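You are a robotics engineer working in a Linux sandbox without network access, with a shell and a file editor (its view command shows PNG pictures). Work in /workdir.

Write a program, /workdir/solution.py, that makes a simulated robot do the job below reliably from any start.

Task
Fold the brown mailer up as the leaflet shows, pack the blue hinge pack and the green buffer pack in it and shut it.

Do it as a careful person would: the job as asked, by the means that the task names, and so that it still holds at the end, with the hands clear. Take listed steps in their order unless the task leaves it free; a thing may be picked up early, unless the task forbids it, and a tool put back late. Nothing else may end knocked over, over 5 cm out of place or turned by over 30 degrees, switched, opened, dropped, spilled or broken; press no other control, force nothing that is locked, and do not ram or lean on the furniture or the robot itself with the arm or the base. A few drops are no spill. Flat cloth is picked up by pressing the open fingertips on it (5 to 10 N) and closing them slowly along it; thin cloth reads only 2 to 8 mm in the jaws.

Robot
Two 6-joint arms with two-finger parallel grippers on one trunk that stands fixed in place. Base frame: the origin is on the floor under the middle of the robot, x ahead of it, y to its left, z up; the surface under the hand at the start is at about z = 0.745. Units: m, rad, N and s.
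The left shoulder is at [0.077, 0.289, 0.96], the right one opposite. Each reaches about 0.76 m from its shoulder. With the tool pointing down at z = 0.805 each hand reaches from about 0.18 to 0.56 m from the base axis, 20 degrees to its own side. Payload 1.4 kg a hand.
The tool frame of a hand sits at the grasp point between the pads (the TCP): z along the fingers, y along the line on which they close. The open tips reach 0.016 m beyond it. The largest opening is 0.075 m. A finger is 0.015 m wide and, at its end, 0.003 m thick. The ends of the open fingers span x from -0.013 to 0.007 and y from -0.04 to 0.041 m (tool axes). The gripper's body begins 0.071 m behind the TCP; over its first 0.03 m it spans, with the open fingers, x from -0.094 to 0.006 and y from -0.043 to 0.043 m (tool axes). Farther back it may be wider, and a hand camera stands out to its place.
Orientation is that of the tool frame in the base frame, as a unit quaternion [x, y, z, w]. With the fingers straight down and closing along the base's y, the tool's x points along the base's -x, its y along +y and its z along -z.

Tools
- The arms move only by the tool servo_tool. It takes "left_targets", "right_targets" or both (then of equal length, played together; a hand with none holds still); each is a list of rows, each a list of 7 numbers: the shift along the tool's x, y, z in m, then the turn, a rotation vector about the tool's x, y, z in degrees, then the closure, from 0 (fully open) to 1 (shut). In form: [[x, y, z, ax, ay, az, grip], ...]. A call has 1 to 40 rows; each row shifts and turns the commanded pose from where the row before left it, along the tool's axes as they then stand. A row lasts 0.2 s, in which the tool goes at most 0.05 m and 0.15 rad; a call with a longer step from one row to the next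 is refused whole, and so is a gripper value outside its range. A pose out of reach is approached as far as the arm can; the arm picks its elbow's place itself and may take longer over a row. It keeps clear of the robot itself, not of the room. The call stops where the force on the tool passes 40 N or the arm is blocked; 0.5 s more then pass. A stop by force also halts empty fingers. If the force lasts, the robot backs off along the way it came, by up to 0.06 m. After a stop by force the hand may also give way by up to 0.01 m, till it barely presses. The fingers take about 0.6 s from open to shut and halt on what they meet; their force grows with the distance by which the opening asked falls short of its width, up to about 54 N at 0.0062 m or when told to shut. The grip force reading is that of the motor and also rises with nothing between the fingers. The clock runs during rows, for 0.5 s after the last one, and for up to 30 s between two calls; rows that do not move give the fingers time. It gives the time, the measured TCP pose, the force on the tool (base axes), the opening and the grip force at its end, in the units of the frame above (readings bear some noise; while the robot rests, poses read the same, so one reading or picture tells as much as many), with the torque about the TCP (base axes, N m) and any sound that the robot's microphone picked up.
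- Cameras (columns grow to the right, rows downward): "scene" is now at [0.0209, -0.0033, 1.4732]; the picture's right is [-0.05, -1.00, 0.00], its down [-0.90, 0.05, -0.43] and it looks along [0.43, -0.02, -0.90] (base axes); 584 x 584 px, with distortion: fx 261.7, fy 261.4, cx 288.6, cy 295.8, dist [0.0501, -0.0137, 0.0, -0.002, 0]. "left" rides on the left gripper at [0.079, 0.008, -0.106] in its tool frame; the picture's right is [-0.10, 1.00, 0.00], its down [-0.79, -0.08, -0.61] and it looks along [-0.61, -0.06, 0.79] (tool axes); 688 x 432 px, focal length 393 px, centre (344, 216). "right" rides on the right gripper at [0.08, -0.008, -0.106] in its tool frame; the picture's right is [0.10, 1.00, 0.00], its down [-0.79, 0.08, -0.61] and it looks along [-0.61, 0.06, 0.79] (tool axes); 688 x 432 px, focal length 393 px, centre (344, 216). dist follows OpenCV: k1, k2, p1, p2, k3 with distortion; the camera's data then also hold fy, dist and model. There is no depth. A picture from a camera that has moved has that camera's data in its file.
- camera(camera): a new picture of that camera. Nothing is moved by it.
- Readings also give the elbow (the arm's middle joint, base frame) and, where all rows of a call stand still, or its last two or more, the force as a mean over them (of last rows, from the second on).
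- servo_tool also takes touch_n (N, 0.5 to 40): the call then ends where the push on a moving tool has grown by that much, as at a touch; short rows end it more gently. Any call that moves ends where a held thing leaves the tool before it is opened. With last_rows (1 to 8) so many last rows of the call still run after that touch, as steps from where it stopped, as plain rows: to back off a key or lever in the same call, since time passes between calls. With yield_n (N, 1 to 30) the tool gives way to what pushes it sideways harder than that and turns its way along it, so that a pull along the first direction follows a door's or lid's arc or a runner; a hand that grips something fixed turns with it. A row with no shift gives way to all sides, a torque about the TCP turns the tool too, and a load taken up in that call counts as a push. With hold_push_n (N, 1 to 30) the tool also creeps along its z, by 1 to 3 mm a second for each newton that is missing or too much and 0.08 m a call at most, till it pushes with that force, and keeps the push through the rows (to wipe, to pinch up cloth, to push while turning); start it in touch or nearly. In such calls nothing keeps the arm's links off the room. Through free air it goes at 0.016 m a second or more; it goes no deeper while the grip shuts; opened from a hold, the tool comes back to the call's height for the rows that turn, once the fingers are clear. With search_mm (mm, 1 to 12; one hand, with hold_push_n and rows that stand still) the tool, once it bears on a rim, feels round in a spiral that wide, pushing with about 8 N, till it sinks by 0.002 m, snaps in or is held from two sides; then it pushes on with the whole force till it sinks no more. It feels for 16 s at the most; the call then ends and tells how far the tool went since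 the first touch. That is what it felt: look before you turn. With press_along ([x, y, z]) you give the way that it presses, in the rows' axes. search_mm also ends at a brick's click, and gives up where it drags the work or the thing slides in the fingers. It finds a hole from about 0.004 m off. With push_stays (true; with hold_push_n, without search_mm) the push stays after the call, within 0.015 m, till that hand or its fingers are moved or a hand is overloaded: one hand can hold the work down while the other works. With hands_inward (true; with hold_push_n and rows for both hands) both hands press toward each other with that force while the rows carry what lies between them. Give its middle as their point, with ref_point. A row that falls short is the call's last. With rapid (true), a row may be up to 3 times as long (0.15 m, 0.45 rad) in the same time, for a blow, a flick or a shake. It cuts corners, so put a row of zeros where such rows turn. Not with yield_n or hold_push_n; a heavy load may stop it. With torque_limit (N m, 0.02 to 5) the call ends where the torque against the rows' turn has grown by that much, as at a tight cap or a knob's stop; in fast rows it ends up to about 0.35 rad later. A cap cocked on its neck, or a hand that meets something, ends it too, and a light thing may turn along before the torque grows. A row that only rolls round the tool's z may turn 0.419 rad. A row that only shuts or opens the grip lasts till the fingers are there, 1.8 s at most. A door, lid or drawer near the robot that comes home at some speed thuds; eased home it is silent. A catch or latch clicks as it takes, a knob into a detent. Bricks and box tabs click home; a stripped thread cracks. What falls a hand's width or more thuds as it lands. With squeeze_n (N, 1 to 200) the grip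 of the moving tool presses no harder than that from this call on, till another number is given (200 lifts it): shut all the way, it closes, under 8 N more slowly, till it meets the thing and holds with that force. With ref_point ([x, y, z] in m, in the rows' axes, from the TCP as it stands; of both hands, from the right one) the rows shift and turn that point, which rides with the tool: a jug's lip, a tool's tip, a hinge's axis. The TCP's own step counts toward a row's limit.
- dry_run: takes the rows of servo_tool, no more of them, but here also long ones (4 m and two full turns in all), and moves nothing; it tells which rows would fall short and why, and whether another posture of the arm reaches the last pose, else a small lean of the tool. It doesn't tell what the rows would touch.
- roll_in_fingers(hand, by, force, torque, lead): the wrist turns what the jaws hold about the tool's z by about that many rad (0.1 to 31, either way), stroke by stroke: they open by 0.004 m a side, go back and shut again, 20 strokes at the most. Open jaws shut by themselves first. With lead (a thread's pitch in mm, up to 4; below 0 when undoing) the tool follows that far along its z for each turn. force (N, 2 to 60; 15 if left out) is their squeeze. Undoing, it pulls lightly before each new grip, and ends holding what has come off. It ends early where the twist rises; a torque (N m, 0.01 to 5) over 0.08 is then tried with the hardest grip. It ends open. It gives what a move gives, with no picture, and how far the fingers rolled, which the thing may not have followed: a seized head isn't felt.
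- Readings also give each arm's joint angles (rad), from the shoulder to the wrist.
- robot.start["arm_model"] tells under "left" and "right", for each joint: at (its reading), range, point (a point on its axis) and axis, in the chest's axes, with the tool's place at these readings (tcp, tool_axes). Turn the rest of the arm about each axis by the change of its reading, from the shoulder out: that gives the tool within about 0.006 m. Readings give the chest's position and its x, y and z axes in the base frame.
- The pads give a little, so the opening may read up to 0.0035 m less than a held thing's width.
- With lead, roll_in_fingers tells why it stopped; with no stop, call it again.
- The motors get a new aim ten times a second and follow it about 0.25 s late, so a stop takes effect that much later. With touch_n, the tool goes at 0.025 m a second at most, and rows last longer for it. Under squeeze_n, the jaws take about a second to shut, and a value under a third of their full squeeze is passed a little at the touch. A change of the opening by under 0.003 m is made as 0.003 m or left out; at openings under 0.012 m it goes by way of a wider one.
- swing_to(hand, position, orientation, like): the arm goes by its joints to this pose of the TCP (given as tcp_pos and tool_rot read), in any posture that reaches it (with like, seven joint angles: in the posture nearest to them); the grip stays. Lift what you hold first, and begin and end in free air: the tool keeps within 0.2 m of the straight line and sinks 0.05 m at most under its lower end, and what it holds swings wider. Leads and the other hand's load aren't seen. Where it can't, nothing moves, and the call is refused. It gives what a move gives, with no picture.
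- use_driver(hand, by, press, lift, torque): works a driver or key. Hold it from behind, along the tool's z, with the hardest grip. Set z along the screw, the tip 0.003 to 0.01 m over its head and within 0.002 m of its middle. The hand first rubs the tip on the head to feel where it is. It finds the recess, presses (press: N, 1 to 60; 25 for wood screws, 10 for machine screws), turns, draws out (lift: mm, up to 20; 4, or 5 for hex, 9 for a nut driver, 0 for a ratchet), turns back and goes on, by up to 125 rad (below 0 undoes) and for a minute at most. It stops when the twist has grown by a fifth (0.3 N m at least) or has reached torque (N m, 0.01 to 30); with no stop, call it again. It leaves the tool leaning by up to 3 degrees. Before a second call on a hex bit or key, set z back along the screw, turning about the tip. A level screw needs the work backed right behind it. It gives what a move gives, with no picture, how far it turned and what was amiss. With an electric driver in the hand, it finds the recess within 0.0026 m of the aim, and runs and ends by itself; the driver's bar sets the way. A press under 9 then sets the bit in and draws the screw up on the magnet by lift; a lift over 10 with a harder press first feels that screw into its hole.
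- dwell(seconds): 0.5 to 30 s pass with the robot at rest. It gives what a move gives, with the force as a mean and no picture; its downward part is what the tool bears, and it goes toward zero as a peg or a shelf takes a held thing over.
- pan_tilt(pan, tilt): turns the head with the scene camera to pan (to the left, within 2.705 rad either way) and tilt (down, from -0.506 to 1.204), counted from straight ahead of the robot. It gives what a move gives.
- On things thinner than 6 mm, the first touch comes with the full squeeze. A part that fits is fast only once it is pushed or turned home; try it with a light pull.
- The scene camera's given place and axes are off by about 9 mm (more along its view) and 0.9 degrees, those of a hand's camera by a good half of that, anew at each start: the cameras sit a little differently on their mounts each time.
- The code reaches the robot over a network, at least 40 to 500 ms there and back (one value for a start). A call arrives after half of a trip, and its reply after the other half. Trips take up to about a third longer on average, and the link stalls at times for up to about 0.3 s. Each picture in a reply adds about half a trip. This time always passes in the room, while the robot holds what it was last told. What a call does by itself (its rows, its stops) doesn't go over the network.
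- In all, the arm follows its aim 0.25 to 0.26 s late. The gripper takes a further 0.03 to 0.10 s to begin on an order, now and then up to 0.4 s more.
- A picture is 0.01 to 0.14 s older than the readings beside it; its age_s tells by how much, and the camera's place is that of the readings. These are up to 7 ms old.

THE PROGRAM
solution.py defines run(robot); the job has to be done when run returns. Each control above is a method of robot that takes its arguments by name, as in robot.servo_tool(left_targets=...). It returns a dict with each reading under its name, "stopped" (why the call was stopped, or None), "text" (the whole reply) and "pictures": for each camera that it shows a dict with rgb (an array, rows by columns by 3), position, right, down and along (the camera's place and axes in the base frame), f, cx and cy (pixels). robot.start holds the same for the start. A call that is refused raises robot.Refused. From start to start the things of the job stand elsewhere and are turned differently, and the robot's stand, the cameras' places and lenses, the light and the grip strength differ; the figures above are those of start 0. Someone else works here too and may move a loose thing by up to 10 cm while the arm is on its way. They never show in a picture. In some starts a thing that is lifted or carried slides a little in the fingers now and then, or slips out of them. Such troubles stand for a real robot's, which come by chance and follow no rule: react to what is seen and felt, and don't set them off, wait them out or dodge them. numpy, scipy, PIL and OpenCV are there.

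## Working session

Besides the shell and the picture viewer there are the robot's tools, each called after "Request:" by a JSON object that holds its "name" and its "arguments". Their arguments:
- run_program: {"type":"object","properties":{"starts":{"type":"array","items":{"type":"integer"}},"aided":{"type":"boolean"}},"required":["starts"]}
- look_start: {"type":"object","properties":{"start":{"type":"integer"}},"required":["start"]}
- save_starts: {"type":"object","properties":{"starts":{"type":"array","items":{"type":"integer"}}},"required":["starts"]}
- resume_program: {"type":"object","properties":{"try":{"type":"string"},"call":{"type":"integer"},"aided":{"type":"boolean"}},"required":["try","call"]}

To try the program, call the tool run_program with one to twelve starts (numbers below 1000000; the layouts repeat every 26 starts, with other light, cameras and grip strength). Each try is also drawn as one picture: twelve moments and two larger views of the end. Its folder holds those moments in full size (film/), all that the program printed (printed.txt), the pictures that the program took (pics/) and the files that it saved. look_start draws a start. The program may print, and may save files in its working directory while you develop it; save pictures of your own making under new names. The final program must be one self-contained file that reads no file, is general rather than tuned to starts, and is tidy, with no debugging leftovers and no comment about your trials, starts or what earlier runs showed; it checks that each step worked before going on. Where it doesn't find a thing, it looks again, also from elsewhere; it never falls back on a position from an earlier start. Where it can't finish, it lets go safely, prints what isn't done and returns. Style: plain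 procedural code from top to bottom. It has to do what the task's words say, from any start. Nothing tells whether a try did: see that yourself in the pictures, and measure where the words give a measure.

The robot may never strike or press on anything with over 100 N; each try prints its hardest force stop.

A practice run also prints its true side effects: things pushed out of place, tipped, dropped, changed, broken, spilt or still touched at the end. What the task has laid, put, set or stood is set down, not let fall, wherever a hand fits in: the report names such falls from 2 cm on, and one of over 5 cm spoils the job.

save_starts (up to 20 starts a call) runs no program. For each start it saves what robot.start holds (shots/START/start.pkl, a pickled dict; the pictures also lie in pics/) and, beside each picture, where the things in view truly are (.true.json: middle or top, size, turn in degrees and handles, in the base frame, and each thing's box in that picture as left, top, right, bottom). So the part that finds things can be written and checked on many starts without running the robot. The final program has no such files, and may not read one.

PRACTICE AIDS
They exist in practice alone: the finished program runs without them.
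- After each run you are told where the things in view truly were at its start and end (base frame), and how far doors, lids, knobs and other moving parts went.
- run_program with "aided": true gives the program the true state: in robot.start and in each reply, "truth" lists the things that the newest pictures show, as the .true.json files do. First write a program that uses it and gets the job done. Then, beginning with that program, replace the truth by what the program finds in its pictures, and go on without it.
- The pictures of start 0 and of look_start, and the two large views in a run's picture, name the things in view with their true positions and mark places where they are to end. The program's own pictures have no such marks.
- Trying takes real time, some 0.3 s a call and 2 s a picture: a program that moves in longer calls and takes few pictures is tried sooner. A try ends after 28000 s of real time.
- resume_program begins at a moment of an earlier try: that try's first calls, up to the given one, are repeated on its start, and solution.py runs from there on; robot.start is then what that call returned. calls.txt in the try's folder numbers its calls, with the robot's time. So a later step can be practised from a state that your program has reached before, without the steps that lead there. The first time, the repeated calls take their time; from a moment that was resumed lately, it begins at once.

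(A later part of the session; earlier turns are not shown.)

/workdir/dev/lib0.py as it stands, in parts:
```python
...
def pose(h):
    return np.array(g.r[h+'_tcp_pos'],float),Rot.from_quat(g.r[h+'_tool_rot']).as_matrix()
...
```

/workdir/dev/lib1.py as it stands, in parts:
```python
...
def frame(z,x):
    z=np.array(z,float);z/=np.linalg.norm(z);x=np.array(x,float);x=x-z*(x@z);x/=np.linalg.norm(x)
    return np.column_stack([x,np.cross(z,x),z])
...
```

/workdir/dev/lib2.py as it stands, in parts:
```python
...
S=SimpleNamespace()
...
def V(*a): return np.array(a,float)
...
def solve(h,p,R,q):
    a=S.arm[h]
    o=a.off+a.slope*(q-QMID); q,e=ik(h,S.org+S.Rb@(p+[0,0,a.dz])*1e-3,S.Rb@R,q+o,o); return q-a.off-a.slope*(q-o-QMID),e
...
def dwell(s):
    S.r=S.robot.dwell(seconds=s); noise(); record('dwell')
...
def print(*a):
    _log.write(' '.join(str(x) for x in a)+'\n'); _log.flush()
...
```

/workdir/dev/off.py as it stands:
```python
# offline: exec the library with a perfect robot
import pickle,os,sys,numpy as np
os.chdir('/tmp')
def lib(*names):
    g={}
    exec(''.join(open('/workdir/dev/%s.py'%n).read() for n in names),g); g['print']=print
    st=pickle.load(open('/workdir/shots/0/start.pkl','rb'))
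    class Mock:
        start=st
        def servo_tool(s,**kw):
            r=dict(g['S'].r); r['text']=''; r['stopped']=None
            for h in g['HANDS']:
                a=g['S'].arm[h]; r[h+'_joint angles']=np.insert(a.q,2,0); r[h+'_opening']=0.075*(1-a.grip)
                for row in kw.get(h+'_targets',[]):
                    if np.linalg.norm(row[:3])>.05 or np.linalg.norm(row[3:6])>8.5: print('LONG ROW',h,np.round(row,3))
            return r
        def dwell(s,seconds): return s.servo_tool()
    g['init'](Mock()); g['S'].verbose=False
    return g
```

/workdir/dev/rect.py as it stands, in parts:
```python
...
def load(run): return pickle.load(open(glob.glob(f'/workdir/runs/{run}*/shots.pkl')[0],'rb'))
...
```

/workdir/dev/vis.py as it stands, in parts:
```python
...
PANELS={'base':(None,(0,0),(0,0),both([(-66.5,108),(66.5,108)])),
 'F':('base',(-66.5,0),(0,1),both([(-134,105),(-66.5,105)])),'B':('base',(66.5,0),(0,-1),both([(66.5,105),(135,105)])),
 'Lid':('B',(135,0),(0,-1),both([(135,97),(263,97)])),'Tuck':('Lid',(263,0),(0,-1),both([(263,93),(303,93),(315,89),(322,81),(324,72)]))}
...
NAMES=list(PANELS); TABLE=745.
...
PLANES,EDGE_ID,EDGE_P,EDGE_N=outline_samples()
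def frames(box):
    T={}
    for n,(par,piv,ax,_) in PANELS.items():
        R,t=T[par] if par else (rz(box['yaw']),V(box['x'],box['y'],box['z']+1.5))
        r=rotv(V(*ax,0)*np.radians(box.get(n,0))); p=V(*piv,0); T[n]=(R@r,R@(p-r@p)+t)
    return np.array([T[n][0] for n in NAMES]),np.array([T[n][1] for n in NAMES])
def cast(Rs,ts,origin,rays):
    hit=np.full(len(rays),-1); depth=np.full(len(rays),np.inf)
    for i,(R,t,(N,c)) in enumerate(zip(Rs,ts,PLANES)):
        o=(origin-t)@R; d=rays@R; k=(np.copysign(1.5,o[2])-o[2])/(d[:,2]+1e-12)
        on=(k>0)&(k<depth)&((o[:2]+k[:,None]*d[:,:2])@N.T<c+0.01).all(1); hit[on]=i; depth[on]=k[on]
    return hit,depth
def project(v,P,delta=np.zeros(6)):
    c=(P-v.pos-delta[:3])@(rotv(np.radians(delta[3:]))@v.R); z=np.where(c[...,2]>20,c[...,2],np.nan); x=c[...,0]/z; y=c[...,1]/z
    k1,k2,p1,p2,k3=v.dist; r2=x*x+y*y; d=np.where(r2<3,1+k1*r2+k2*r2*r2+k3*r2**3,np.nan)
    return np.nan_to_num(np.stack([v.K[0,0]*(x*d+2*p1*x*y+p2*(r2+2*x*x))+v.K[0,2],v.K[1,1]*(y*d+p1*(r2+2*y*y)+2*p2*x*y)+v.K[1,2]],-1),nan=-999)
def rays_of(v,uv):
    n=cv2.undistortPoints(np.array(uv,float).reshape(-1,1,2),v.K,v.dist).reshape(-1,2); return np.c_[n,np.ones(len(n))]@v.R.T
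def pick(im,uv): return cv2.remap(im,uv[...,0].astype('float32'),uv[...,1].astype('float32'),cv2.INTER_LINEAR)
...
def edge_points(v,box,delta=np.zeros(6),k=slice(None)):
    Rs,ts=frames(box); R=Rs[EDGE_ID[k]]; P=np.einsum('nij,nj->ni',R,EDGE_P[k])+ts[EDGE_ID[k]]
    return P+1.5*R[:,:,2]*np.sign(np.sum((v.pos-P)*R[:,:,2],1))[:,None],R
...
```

```bash
cd /workdir; cat > dev/see2.py <<'E'
def silhouette(v,box,ss=1):
    Rs,ts=frames(box); m=np.zeros(v.light.shape,'uint8')
    for n,R,t in zip(NAMES,Rs,ts):
        A=np.array(PANELS[n][3],float); P=np.c_[A,np.zeros(len(A))]@R.T+t
        cv2.fillPoly(m,[np.int32(np.round(project(v,P)*16))],1,shift=4)
    return m
def learn(v,box):
    m=silhouette(v,box); k=lambda n:np.ones((n,n),'uint8'); ratio=v.warm/np.maximum(v.light,0.1); lit=v.light>0.45
    S.brown=np.median(ratio[(cv2.erode(m,k(5))>0)&lit]); S.tint=np.median(ratio[(cv2.dilate(m,k(25))>cv2.dilate(m,k(7)))&lit])
    S.clutter=cv2.dilate(((brownness(v)>0.35)&(cv2.dilate(m,k(7))==0)).astype('uint8'),k(3))>0
def brownness(v): return (v.warm-S.tint*v.light)/np.maximum(v.light,0.2)/(S.brown-S.tint)
def evidence(v): return (np.clip(brownness(v)*1.25,0,1)-0.5).astype('float32')*~S.clutter
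def search(v,box,reach=20,turn=9):
    e=evidence(v); best=(-np.inf,); c=V(box['x'],box['y'],box['z']+50); u=project(v,c); J=np.column_stack([project(v,c+d)-u for d in np.eye(3)[:2]])
    for yaw in box['yaw']+np.arange(-turn,turn+.1,3):
        m=silhouette(v,dict(box,yaw=yaw)); x,y,w,h=cv2.boundingRect(m)
        s=cv2.matchTemplate(np.pad(e,reach)[y:y+h+2*reach,x:x+w+2*reach],m[y:y+h,x:x+w].astype('float32'),cv2.TM_CCORR); i,j=np.unravel_index(s.argmax(),s.shape)
        if s[i,j]>best[0]: best=(s[i,j],np.linalg.solve(J,V(j-reach,i-reach)),yaw)
    return dict(box,x=box['x']+best[1][0],y=box['y']+best[1][1],yaw=best[2])
def rim(v,box,reach):
    P,R=edge_points(v,box); N=np.einsum('nij,nj->ni',R,EDGE_N); uv=project(v,P); t=project(v,P+np.cross(N,R[:,:,2]))-uv; size=np.linalg.norm(t,axis=1)
    n=t[:,::-1]*[1,-1]/(size[:,None]+1e-9); Rs,ts=frames(box); inside=lambda s:cast(Rs,ts,v.pos,rays_of(v,uv+s*n))[0]>=0
    a,b=inside(-0.8),inside(0.8); n[b]*=-1; k=np.flatnonzero((a!=b)&inside(-2)&~inside(2.5)&(size>0.1))
    s=np.arange(-reach-3,reach+3.1,0.25); at=uv[k,None]+n[k,None]*s[:,None]; w=pick(v.warm-S.tint*v.light,at); br=pick(brownness(v),at)
    e=(w[:,8:-16]-w[:,16:-8])*(br[:,24:]<0.4)*(br[:,:-24]>0.5)
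    j=e.argmax(1); i=np.arange(len(k)); good=(e[i,j]>0.03)&(pick(S.clutter.astype('float32'),at).max(1)<0.5)
    return k[good],n[k][good],uv[k][good],s[12+j][good],len(k)
def fit(v,box,slack):
    prior=dict(box); box=dict(box); slack=dict(slack,x=30,y=30,yaw=10); names=list(slack); sig=V(*slack.values())
    for reach in (6,5,4,3,2,2,2):
        k,n,uv,shift,of=rim(v,box,reach)
        J=np.column_stack([np.sum((project(v,edge_points(v,dict(box,**{m:box.get(m,0)+.1}),k=k)[0])-uv)*n,1)*10 for m in names]); x=np.zeros(len(names)); d=V(*[prior.get(m,0)-box.get(m,0) for m in names])
        for _ in range(8):
            r=shift-J@x; w=1/(1+(r/max(0.5,reach/3))**2); x=np.linalg.solve(J.T@(J*w[:,None])+np.diag(1/sig**2),J.T@(w*shift)+d/sig**2)
        box.update({m:box.get(m,0)+dx for m,dx in zip(names,x)})
    m=silhouette(v,box); e=evidence(v); ring=cv2.dilate(m,np.ones((41,41),'uint8'))>cv2.dilate(m,np.ones((3,3),'uint8'))
    return box,np.sum(np.abs(r)<1)/of,np.sum((e<0)&(cv2.erode(m,np.ones((3,3),'uint8'))>0)),np.sum((e>0)&ring)
E
cat > dev/t1.py <<'E'
import sys,pickle,glob,time; sys.path.insert(0,'/workdir/dev')
import off,numpy as np,cv2
g=off.lib('lib2','vis','cal','see2'); S=g['S']; rng=np.random.default_rng(0); ims=[]
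for d in sys.argv[1:]:
  for d in sorted(glob.glob('/workdir/runs/%s*'%d)):
    D=pickle.load(open(d+'/shots.pkl','rb')); sc=[p for p in D['shots'] if p['cam']=='scene']; X=pickle.loads(sc[-1]['hist']['extra']); b=X['blank']
    first=pickle.load(open('/workdir/shots/%s/start.pkl'%d.split('start')[1],'rb'))['pictures']['scene'] if sc[0]['hist']['t']>10 else sc[0]
    v=g['view_of'](first); v.pos,v.R=X['scene']; g['learn'](v,b); print(d,'brown %.2f tint %.2f'%(S.brown,S.tint))
    for p in sc:
        H=p['hist']
        if H['t']<10 or H['box'][2]>2 or any(np.abs((H['Rb']@H['hand'][h][0][0]+H['org']*1e3)[1])<350 for h in H['hand']): continue
        raw=pickle.loads(H['extra'])['raw']; c=g['rz'](b['yaw']-X['true0'][1])@(raw[0]-X['true0'][0])*1e3
        T=dict(H['ang'],x=b['x']+c[0],y=b['y']+c[1],z=b['z'],yaw=H['box'][1]); v=g['view_of'](p); v.pos,v.R=X['scene']
        slack={n:6 for n,a in H['ang'].items() if abs(a)>10 and not 84<a<96}; slack.update(Lid=slack.get('Lid',2),B=slack.get('B',1.5))
        G=dict(T,x=T['x']+rng.uniform(-25,25),y=T['y']+rng.uniform(-25,25),yaw=T['yaw']+rng.uniform(-5,5)); G.update({n:G.get(n,0)+rng.normal()*s*.7 for n,s in slack.items()})
        t=time.time(); G=g['search'](v,G); E,q,a,bb=g['fit'](v,G,slack)
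        print(' t=%.0f'%H['t'],'err',' '.join('%s=%.1f'%(n,E[n]-T.get(n,0)) for n in ['x','y','yaw']+[n for n in slack if n in('F','B','Lid','Tuck','lW','rW')]),'q %.2f miss %d extra %d'%(q,a,bb),'%.1fs'%(time.time()-t))
        im=cv2.resize(p['rgb'],None,fx=3,fy=3,interpolation=cv2.INTER_CUBIC); k,n,uv,sh,_=g['rim'](v,E,2)
        for u in uv: cv2.circle(im,tuple(np.int32((u+.5)*3-.5)),1,(255,0,0),-1)
        u=np.int32(g['project'](v,g['V'](T['x'],T['y'],800))*3); ims.append(im[u[1]-220:u[1]+130,u[0]-240:u[0]+240])
pickle.dump(ims,open('/tmp/ims.pkl','wb'))
E
python3 dev/t1.py 048 051 053
```

```text
/workdir/runs/048_start0 brown 0.35 tint -0.04
 t=126 err x=-0.9 y=0.1 yaw=0.1 F=-2.1 B=-0.8 Lid=1.6 q 0.74 miss 0 extra 245 0.2s
 t=165 err x=-0.3 y=0.0 yaw=0.1 F=-8.7 B=-0.8 Lid=1.5 q 0.78 miss 0 extra 257 0.2s
 t=214 err x=-0.0 y=0.1 yaw=0.2 F=-5.5 B=-0.4 Lid=1.4 q 0.70 miss 0 extra 278 0.2s
 t=262 err x=-0.5 y=0.3 yaw=0.1 F=-3.5 B=-0.5 Lid=0.6 q 0.80 miss 0 extra 289 0.2s
/workdir/runs/048_start2 brown 0.47 tint 0.08
 t=120 err x=-1.0 y=0.6 yaw=0.2 F=-1.9 B=-1.0 Lid=0.9 q 0.61 miss 2 extra 26 0.2s
 t=160 err x=-0.4 y=0.6 yaw=0.3 F=5.6 B=-1.2 Lid=1.4 q 0.67 miss 2 extra 24 0.2s
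 t=208 err x=0.9 y=0.7 yaw=0.3 F=6.4 B=-0.2 Lid=0.7 q 0.65 miss 0 extra 6 0.2s
 t=257 err x=0.6 y=0.8 yaw=0.2 F=2.4 B=-0.1 Lid=0.0 q 0.65 miss 1 extra 6 0.2s
/workdir/runs/048_start5 brown 0.40 tint -0.00
 t=198 err x=-0.3 y=-0.3 yaw=0.4 F=-2.5 B=-0.3 Lid=0.9 q 0.77 miss 0 extra 2 0.2s
 t=239 err x=0.6 y=-0.0 yaw=0.3 F=-8.0 B=-0.1 Lid=0.7 q 0.82 miss 0 extra 0 0.1s
 t=291 err x=3.3 y=-0.6 yaw=0.7 F=-6.4 B=1.7 Lid=-0.3 q 0.75 miss 4 extra 34 0.2s
 t=344 err x=1.4 y=-0.1 yaw=0.4 F=-4.3 B=0.1 Lid=0.9 q 0.71 miss 0 extra 5 0.2s
 t=457 err x=1.4 y=-0.5 yaw=0.7 Lid=0.8 B=-0.0 q 0.85 miss 0 extra 0 0.2s
 t=475 err x=1.7 y=-0.4 yaw=0.8 Lid=0.8 B=-0.2 q 0.87 miss 0 extra 0 0.2s
 t=613 err x=0.5 y=-0.4 yaw=0.7 Lid=0.4 B=0.0 q 0.81 miss 0 extra 0 0.2s
 t=631 err x=0.4 y=-0.1 yaw=0.5 Lid=0.7 B=-0.1 q 0.81 miss 0 extra 0 0.1s
 t=652 err x=0.5 y=0.5 yaw=0.3 Lid=0.2 B=-0.1 q 0.88 miss 1 extra 0 0.1s
 t=652 err x=0.5 y=0.6 yaw=0.3 Lid=0.2 B=-0.2 q 0.88 miss 1 extra 0 0.1s
 t=677 err x=0.7 y=0.6 yaw=0.3 Lid=0.2 B=-0.1 q 0.88 miss 455 extra 0 0.1s
 t=677 err x=0.7 y=0.7 yaw=0.2 Lid=0.5 B=-0.2 q 0.86 miss 455 extra 0 0.2s
 t=703 err x=0.9 y=0.6 yaw=0.3 Lid=-1.3 B=0.9 q 0.88 miss 455 extra 0 0.2s
 t=754 err x=1.6 y=0.8 yaw=0.0 Tuck=2.0 Lid=1.5 B=-0.5 q 0.95 miss 455 extra 0 0.1s
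 t=829 err x=1.8 y=-0.0 yaw=0.8 lW=-0.6 rW=-1.2 Tuck=0.5 Lid=0.7 B=0.3 q 0.95 miss 550 extra 0 0.2s
 t=894 err x=1.9 y=0.6 yaw=0.8 lW=-0.6 rW=-2.4 Tuck=-10.1 Lid=1.3 B=-0.0 q 0.96 miss 554 extra 0 0.2s
/workdir/runs/048_start7 brown 0.34 tint -0.04
 t=156 err x=-0.1 y=-0.1 yaw=0.0 F=-1.9 B=0.3 Lid=-0.4 q 0.86 miss 0 extra 22 0.2s
 t=196 err x=0.4 y=0.0 yaw=-0.3 F=1.5 B=-0.5 Lid=0.7 q 0.88 miss 0 extra 20 0.2s
 t=247 err x=1.1 y=0.3 yaw=-0.2 F=-9.1 B=0.6 Lid=0.1 q 0.86 miss 0 extra 20 0.2s
 t=298 err x=1.0 y=-0.1 yaw=-0.3 F=-1.5 B=0.9 Lid=-0.6 q 0.81 miss 0 extra 20 0.2s
 t=434 err x=0.1 y=-0.3 yaw=-0.5 F=-10.7 B=-0.3 Lid=0.3 q 0.92 miss 0 extra 20 0.2s
 t=452 err x=1.7 y=-0.4 yaw=0.4 F=1.3 B=0.4 Lid=-0.3 q 0.92 miss 5 extra 22 0.2s
 t=694 err x=0.0 y=-0.4 yaw=-0.4 F=-2.5 B=-0.7 Lid=1.0 q 0.87 miss 0 extra 19 0.2s
 t=712 err x=0.2 y=-0.6 yaw=-0.4 F=-2.9 B=0.3 Lid=-0.3 q 0.88 miss 0 extra 20 0.2s
 t=732 err x=0.7 y=-0.4 yaw=-0.3 F=-3.2 B=0.9 Lid=-1.0 q 0.88 miss 1 extra 21 0.2s
 t=732 err x=0.0 y=-0.3 yaw=-0.4 F=-2.6 B=0.1 Lid=-0.2 q 0.87 miss 1 extra 19 0.2s
 t=759 err x=0.2 y=-0.0 yaw=-0.4 F=-2.7 B=0.3 Lid=-0.5 q 0.88 miss 1 extra 22 0.2s
 t=759 err x=0.3 y=-0.1 yaw=-0.4 F=-3.0 B=-0.1 Lid=0.2 q 0.87 miss 1 extra 23 0.2s
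 t=782 err x=0.4 y=-0.2 yaw=-0.3 F=-2.9 B=-0.1 Lid=0.2 q 0.87 miss 297 extra 21 0.2s
/workdir/runs/051_start2 brown 0.47 tint 0.08
 t=656 err x=-0.8 y=-0.7 yaw=0.1 Lid=-0.2 B=-0.2 q 0.75 miss 882 extra 64 0.1s
 t=740 err x=-0.6 y=-0.4 yaw=0.1 Tuck=-0.8 lW=-1.7 Lid=0.8 B=-0.3 q 0.82 miss 874 extra 0 0.1s
/workdir/runs/053_start2 brown 0.47 tint 0.08
 t=885 err x=-0.2 y=-0.3 yaw=0.4 Lid=-0.4 B=0.1 q 0.91 miss 0 extra 1 0.1s
 t=916 err x=-0.0 y=-0.3 yaw=0.2 Lid=-0.9 B=-0.1 q 0.91 miss 0 extra 0 0.1s
 t=1008 err x=-0.3 y=-0.3 yaw=0.4 Lid=-0.5 B=-0.5 q 0.90 miss 0 extra 0 0.1s
```

```bash
mkdir -p /workdir/src; cd /workdir/src; cat > a_base.py <<'E'
"""Folds the brown mailer, packs the hinge pack and the buffer pack in it and shuts it.

Lengths are in mm, forces in N and angles in degrees; only joint angles are in rad. A hand's
position is the middle between its fingertips, in the mailer's frame: x from the middle of its floor
towards the lid, y to the left, z up from the table. All poses are written for the left hand and are
mirrored for the right one.
"""
import re
from types import SimpleNamespace

import cv2
import numpy as np
from scipy.optimize import least_squares
from scipy.spatial.transform import Rotation

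HANDS = ('left', 'right')
SIDE = {'left': 1, 'right': -1}
OTHER = {'left': 'right', 'right': 'left'}
TABLE = 745.0       # height of the table
TIP = 16.0          # how far the fingertips reach beyond the TCP
OPEN = 75.0         # widest opening of the jaws
TRUNK = 165.0       # no part of a hand may come nearer to the robot than this x
DOWN = np.diag([-1.0, 1.0, -1.0])

# The six joints that move, and how they follow their commands.
JOINTS = [0, 1, 3, 4, 5, 6]
MID_POSTURE = np.array([0.7, 0.9, 1.5, 0.8, 1.5, 0.3])
LAG = np.radians([0.36, 0.75, 0.48, 0.35, 0.37, 0.33])
SAG = np.radians([0, 0.1, 0.03, 0, 0, 0])
PLAY = np.radians([0.15, 0, 0, 0, 0, 0])
STIFFNESS = np.array([80, 80, 80, 10, 10, 10]) * 1000.0     # N mm / rad

# Width, length and height of each pack, and the colour channel that stands out in it.
PACKS = {'blue hinge pack': ((55, 95, 21), 2), 'green buffer pack': ((50, 75, 19), 1)}

# What is known at present: the robot, its last reply, the arms, the mailer and the scene camera.
S = SimpleNamespace()


# ---------------------------------------------------------------------------------------- geometry

def vec(*values):
    return np.array(values, float)


def sin(angle):
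    return np.sin(np.radians(angle))


def cos(angle):
    return np.cos(np.radians(angle))


def rotation(vector):
    """The matrix of a rotation vector."""
    return cv2.Rodrigues(np.radians(np.asarray(vector, float)))[0]


def rotation_vector(matrix):
    return np.degrees(Rotation.from_matrix(matrix).as_rotvec())


def rot_x(angle):
    return rotation([angle, 0, 0])


def rot_y(angle):
    return rotation([0, angle, 0])


def rot_z(angle):
    return rotation([0, 0, angle])


def pointing(azimuth, lean, turn=0):
    """Tool axes: fingers down, turned about the vertical, then leant to point towards an azimuth."""
    return rot_z(azimuth) @ rot_y(-lean) @ rot_z(turn - azimuth) @ DOWN


def require(condition, trouble):
    if not condition:
        raise RuntimeError(trouble)


# --------------------------------------------------------------------------------------- the blank

def blank_panels():
    """For each panel of the flat blank: its parent, a point and the axis of its crease, its outline."""
    def both_sides(half):
        return half + [(x, -y) for x, y in half[::-1]]

    tuck = [(263, 93), (303, 93), (315, 89), (322, 81), (324, 72)]
    ear = [(70, 105), (70, 161), (74, 165), (117, 165), (130, 142), (132, 105)]
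    wing = [(136, 97), (146, 122), (160, 136), (175, 146), (187, 152), (200, 155), (238, 155),
            (256, 99), (256, 97)]
    panels = {
        'floor': (None, (0, 0), (0, 0), both_sides([(-66.5, 108), (66.5, 108)])),
        'front': ('floor', (-66.5, 0), (0, 1), both_sides([(-134, 105), (-66.5, 105)])),
        'back': ('floor', (66.5, 0), (0, -1), both_sides([(66.5, 105), (135, 105)])),
        'lid': ('back', (135, 0), (0, -1), both_sides([(135, 97), (263, 97)])),
        'tuck': ('lid', (263, 0), (0, -1), both_sides(tuck)),
    }
    for side, sign in SIDE.items():
        for name, parent, outline in (
                ('front ear', 'front', [(-x, y) for x, y in ear]),
                ('back ear', 'back', ear),
                ('outer', 'floor', [(-68, 108), (-68, 176), (68, 176), (68, 108)]),
                ('top', f'{side} outer', [(-64, 176), (-64, 183), (64, 183), (64, 176)]),
                ('inner', f'{side} top', [(-64, 183), (-61.5, 248), (61.5, 248), (64, 183)]),
                ('wing', 'lid', wing)):
            panels[f'{side} {name}'] = (parent, (0, sign * outline[0][1]), (sign, 0),
                                        [(x, sign * y) for x, y in outline])
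    return panels


def sample_outlines(panels):
    """The panels' sides as half planes, and points along them with their panel and outward normal."""
    sides, samples = [], []
    for index, (_, _, _, outline) in enumerate(panels.values()):
        corners = np.array(outline, float)
        runs = np.roll(corners, -1, axis=0) - corners
        lengths = np.linalg.norm(runs, axis=1)
        normals = runs[:, ::-1] * [1, -1] / lengths[:, None]
        normals *= np.sign(np.sum(normals * (corners - corners.mean(0)), axis=1))[:, None]
        sides.append((normals, np.sum(normals * corners, axis=1)))
        for corner, run, count, normal in zip(corners, runs, (lengths / 5).astype(int), normals):
            samples += [(index, *(corner + run * (k + 0.5) / count), 0, *normal, 0) for k in range(count)]
    samples = np.array(samples)
    return sides, samples[:, 0].astype(int), samples[:, 1:4], samples[:, 4:7]


PANELS = blank_panels()
PANEL_SIDES, EDGE_PANEL, EDGE_POINT, EDGE_NORMAL = sample_outlines(PANELS)


def flat_blank(x, y, z, yaw):
    """A mailer's state: its place on the table and the angle of each crease."""
    return dict(dict.fromkeys(PANELS, 0.0), x=x, y=y, z=z, yaw=yaw)


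def frame_of(box):
    return rot_z(box['yaw']), vec(box['x'], box['y'], box['z'])


def panel_frames(box):
    """The rotations and shifts that take the flat panels to their places in the base frame."""
    axes, origin = frame_of(box)
    frames = {None: (axes, origin + [0, 0, 1.5])}
    for name, (parent, point, axis, _) in PANELS.items():
        axes, origin = frames[parent]
        fold, point = rotation(vec(*axis, 0) * box[name]), vec(*point, 0)
        frames[name] = (axes @ fold, axes @ (point - fold @ point) + origin)
    return np.array([frames[n][0] for n in PANELS]), np.array([frames[n][1] for n in PANELS])


def note_shift(hand, x, y=0, yaw=0):
    """Takes note that a hand has moved the mailer by this much."""
    shift = rot_z(S.box['yaw']) @ vec(x, SIDE[hand] * y, 0)
    S.box['x'] += shift[0]
    S.box['y'] += shift[1]
    S.box['yaw'] += SIDE[hand] * yaw


# ---------------------------------------------------------------------------------------- the arms

def set_up(robot):
    S.robot, S.reply, S.heard = robot, robot.start, ''
    S.box = flat_blank(380, 20, TABLE, 0)
    S.scene = None
    S.arm = {}
    for hand in HANDS:
        model = {key: np.array(value) for key, value in robot.start['arm_model'][hand].items()
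                 if key in ('axis', 'point', 'at', 'range', 'tcp', 'tool_axes')}
        axes = model['axis'][JOINTS]
        S.arm[hand] = SimpleNamespace(
            axes=axes / np.linalg.norm(axes, axis=1)[:, None], points=model['point'][JOINTS] * 1000,
            home=model['at'][JOINTS], limits=model['range'][JOINTS] + [0.03, -0.03],
            tcp=model['tcp'] * 1000, tool=Rotation.from_matrix(model['tool_axes'].T).as_matrix(),
            chest=np.array(robot.start['chest position']) * 1000, errors=np.zeros(18), mount=None,
            gap=min(OPEN, opening(hand)))
        take_measured_pose(hand)


def forward(hand, joints):
    """Position, axes and Jacobian of a hand in the base frame."""
    arm = S.arm[hand]
    axes, origin, points, directions = np.eye(3), arm.chest, [], []
    for axis, point, change in zip(arm.axes, arm.points, joints - arm.home):
        points.append(axes @ point + origin)
        directions.append(axes @ axis)
        turn = rotation(axis * np.degrees(change))
        axes, origin = axes @ turn, axes @ (point - turn @ point) + origin
    tool = axes @ arm.tool
    position = axes @ arm.tcp + origin + TIP * tool[:, 2]
    return position, tool, np.hstack([np.cross(directions, position - np.array(points)), directions]).T


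def joint_errors(errors, joints):
    """What the joints truly have beyond their readings: an offset and a slope for each."""
    return np.radians(errors[:6] + errors[6:12] * (joints - MID_POSTURE))


def pose_at(hand, joints):
    """A hand's true pose at these readings, in its (mirrored) mailer's frame."""
    position, tool, _ = forward(hand, joints + joint_errors(S.arm[hand].errors, joints))
    axes, origin = frame_of(S.box)
    mirror = np.diag([1, SIDE[hand], 1])
    return mirror @ axes.T @ (position - origin), mirror @ axes.T @ tool @ mirror


def joints_for(hand, position, tool, joints):
    """The readings, near the given ones, at which a hand comes nearest to a pose."""
    arm = S.arm[hand]
    axes, origin = frame_of(S.box)
    mirror = np.diag([1, SIDE[hand], 1])
    position, tool = origin + axes @ mirror @ position, axes @ mirror @ tool @ mirror
    low, high = arm.limits.T
    joints = np.clip(joints, low, high)
    for _ in range(40):
        at, at_axes, jacobian = forward(hand, joints + joint_errors(arm.errors, joints))
        miss = np.r_[position - at, 40 * np.radians(rotation_vector(tool @ at_axes.T))]
        jacobian[3:] *= 40
        for _ in range(3):
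            step = np.linalg.solve(jacobian.T @ jacobian + 20 * np.eye(6), jacobian.T @ miss)
            jacobian[:, ((joints <= low) & (step < 0)) | ((joints >= high) & (step > 0))] = 0
        size = np.abs(step).max()
        joints = np.clip(joints + step * 0.2 / max(size, 0.2), low, high)
        if size < 1e-4:
            break
    return joints


def read_joints(hand):
    return np.array(S.reply[f'{hand}_joint angles'])[JOINTS]


def settled_joints(hand):
    """The readings less the play that the last movement has taken up."""
    return read_joints(hand) - PLAY * S.arm[hand].way


def opening(hand):
    return S.reply[f'{hand}_opening'] * 1000


def where(hand):
    return pose_at(hand, settled_joints(hand))[0]


def take_measured_pose(hand):
    """Follows the robot where it has made the measured pose the commanded one."""
    arm = S.arm[hand]
    arm.joints = arm.pressed = read_joints(hand)
    arm.way, arm.push = np.zeros(6), np.zeros(3)
    arm.command = forward(hand, arm.joints)[:2]


def at(position=None, tool=None, gap=None, push=(0, 0, 0)):
    """A waypoint: pose, opening and the force to press with. What is None stays as it was."""
    position = None if position is None else np.array(position, float)
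    return SimpleNamespace(position=position, tool=tool, gap=gap, push=np.array(push, float))


def moved(point, x=0, y=0, z=0):
    return at(point.position + [x, y, z], point.tool, point.gap, point.push)


def pressing(point, force):
    """The same waypoint, bearing down with a force."""
    return at(point.position, point.tool, point.gap, (0, 0, -force))


def aim(hand):
    """The waypoint that a hand was last sent to."""
    arm = S.arm[hand]
    return at(*pose_at(hand, arm.joints), arm.gap, arm.push)


def rows_to(hand, joints, gap, push, stretch):
    """Rows that bring a hand to rest at these joints, allowing for its friction and softness."""
    arm = S.arm[hand]
    force = frame_of(S.box)[0] @ (push * [1, SIDE[hand], 1])
    pressed = joints + forward(hand, joints)[2][:3].T @ force / STIFFNESS
    arm.way = np.clip(arm.way + (pressed - arm.pressed) / np.radians(0.15), -1, 1)
    (start, start_axes), (end, end_axes, _) = arm.command, forward(hand, pressed + LAG * arm.way - SAG)
    shift = (end - TIP * end_axes[:, 2]) - (start - TIP * start_axes[:, 2])
    turn = rotation_vector(start_axes.T @ end_axes)
    count = 1 + int(max(np.linalg.norm(shift) / 49, np.linalg.norm(turn) / 8.4) / stretch)
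    arm.joints, arm.pressed, arm.gap, arm.push, arm.command = joints, pressed, gap, push, (end, end_axes)
    return [np.r_[(start_axes @ rotation(turn * k / count)).T @ shift / count / 1000, turn / count,
                  np.clip(1 - gap / OPEN, 0, 1)].tolist() for k in range(count)]


def plan(hand, way, step, turn, stretch=1):
    """The rows for straight moves through waypoints, and the waypoint that each row leads to."""
    rows, legs = [], []
    for leg, end in enumerate(way):
        start = aim(hand)
        shift, twist = end.position - start.position, rotation_vector(start.tool.T @ end.tool)
        count = 1 + int(0.999 * max(np.linalg.norm(shift) / step, np.linalg.norm(twist) / turn,
                                    np.linalg.norm(end.push - start.push) / 4))
        for share in np.arange(1, count + 1) / count:
            joints = joints_for(hand, start.position + shift * share, start.tool @ rotation(twist * share),
                                S.arm[hand].joints)
            rows += rows_to(hand, joints, start.gap + (end.gap - start.gap) * share,
                            start.push + (end.push - start.push) * share, stretch)
        legs += [leg] * (len(rows) - len(legs))
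    return rows, legs


def play(hand, rows, **options):
    """Sends rows to the robot; returns the index of the row that was stopped, or None."""
    for first in range(0, len(rows), 40):
        S.reply = S.robot.servo_tool(**{f'{hand}_targets': rows[first:first + 40]}, **options)
        S.heard += ' '.join(re.findall(r'heard: (.*)', S.reply['text']))
        if S.reply['stopped']:
            row = re.search(r'row (\d+)', S.reply['stopped'])
            return min(first + (int(row[1]) if row else 1), len(rows)) - 1
    if 'out of reach' in S.reply['text']:
        take_measured_pose(hand)
    return None


def go(hand, *way, step=22, turn=5, **options):
    """Leads a hand through waypoints, by at most `step` mm and `turn` degrees a row.

    A stop relaxes both arms, so the other hand then takes up its hold again before this one goes on.
    """
    last, filled = aim(hand), []
    for point in way:
        last = at(**{key: getattr(last, key) if value is None else value for key, value in vars(point).items()})
        filled.append(last)
    for _ in range(3):
        rows, legs = plan(hand, filled, step, turn, 3 if options.get('rapid') else 1)
        stopped = play(hand, rows, **options)
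        if stopped is None:
            return
        filled, other = filled[legs[stopped]:], OTHER[hand]
        hold = aim(other)
        for each in HANDS:
            take_measured_pose(each)
        if play(other, plan(other, [hold], 4, 2)[0]) is not None:
            for each in HANDS:
                take_measured_pose(each)
    raise RuntimeError(f'the {hand} hand is blocked')


def wait(seconds):
    S.reply = S.robot.dwell(seconds=seconds)


def park(hand):
    """Takes a hand out to its own side, clear of the mailer and of the scene camera's view of it."""
    axes, origin = frame_of(S.box)
    mirror = np.diag([1, SIDE[hand], 1])
    place = vec(290, SIDE[hand] * 400, 930)
    go(hand, at(mirror @ axes.T @ (place - origin), mirror @ axes.T @ DOWN @ mirror, OPEN))


def pinch(hand):
    """Shuts the jaws; tells whether there is card between them."""
    go(hand, at(gap=0))
    return opening(hand) > 1


E
cd /workdir; python3 - <<E
import pickle
s=pickle.load(open('shots/0/start.pkl','rb')); print({k:(v if k not in('pictures','arm_model','text') else '..') for k,v in s.items()}); print({k:type(v) for k,v in s['arm_model']['left'].items()}, s['arm_model'].keys()); print({k:v for k,v in s['pictures']['left'].items() if k!='rgb'})
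E
grep -h "TEXT" runs/04[0-9]*/log.txt | sed 's/[0-9.]\+/N/g' | sort | uniq -c | sort -rn | head -12 | cut -c1-220
```

```text
{'stopped': None, 'text': '..', 'time_s': 0.0, 'left_tcp_pos': [0.3155, 0.1123, 0.9578], 'left_tool_rot': [0.0, 1.0, 0.004, 0.003], 'left_ft_force': [-0.1, 0.4, -0.1], 'left_moment': [0.03, 0.03, 0.0], 'left_opening': 0.075, 'left_finger_force': 0.1, 'left_joint angles': [0.564, 0.312, 0.0, 1.55, 1.279, 1.578, 0.564], 'left_elbow': [0.1461, 0.2459, 1.211], 'right_tcp_pos': [0.3641, -0.2028, 0.9577], 'right_tool_rot': [-0.001, 1.0, 0.004, -0.001], 'right_ft_force': [0.1, 0.4, -0.1], 'right_moment': [0.01, -0.02, 0.01], 'right_opening': 0.075, 'right_finger_force': 0.1, 'right_joint angles': [0.269, 0.346, 0.0, 1.506, 1.29, 1.564, 0.269], 'right_elbow': [0.1662, -0.271, 1.2079], 'chest position': [0.0, 0.0, 0.9601], 'chest axes': [[1.0, 0.0, 0.0], [0.0, 1.0, 0.0], [0.0, 0.0, 1.0]], 'head pan, tilt': [-0.051, 1.124], 'pictures': '..', 'arm_model': '..'}
{'at': <class 'list'>, 'range': <class 'list'>, 'point': <class 'list'>, 'axis': <class 'list'>, 'slides': <class 'list'>, 'tcp': <class 'list'>, 'tool_axes': <class 'list'>} dict_keys(['left', 'right'])
{'position': array([0.2355, 0.119 , 1.0635]), 'right': array([0.0975, 0.9952, 0.0064]), 'down': array([ 0.7846, -0.0809,  0.6147]), 'along': array([ 0.6122, -0.055 , -0.7887]), 'f': 392.6, 'cx': 344.0, 'cy': 216.0, 'age_s': 0.038}
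    181   TEXT ['stops so far: N, the hardest at N N']
      4   TEXT ['heard: click, click']
      4   TEXT ["right hand out of reach, approached as far as the arm can: row N (row N: the arm would meet the robot's body; short by N m and N rad)"]
      4   TEXT ["left hand out of reach, approached as far as the arm can: row N (row N: the arm would meet the robot's body; short by N m and N rad)"]
      3   TEXT ['stops so far: N']
      3   TEXT ['right hand out of reach, approached as far as the arm can: row N (row N: joint N at its end (N is at the shoulder); short by N m and N rad)']
      2   TEXT ['the right forearm leant on something, up to N N']
      2   TEXT ['right hand out of reach, approached as far as the arm can: row N (row N: the arm is stretched; short by N m and N rad)']
      2   TEXT ['right hand out of reach, approached as far as the arm can: row N (row N: the arm is stretched; short by N m and N rad)', 'stops so far: N']
      2   TEXT ["right hand out of reach, approached as far as the arm can: row N (row N: the arm can't take that pose from this posture; short by N m and N rad)"]
      1   TEXT ['left hand out of reach, approached as far as the arm can: row N (row N: the arm would meet the other arm; short by N m and N rad)']
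      1   TEXT ['left hand out of reach, approached as far as the arm can: row N (row N: the arm would meet the other arm; short by N m and N rad)', 'stops so far: N']
```

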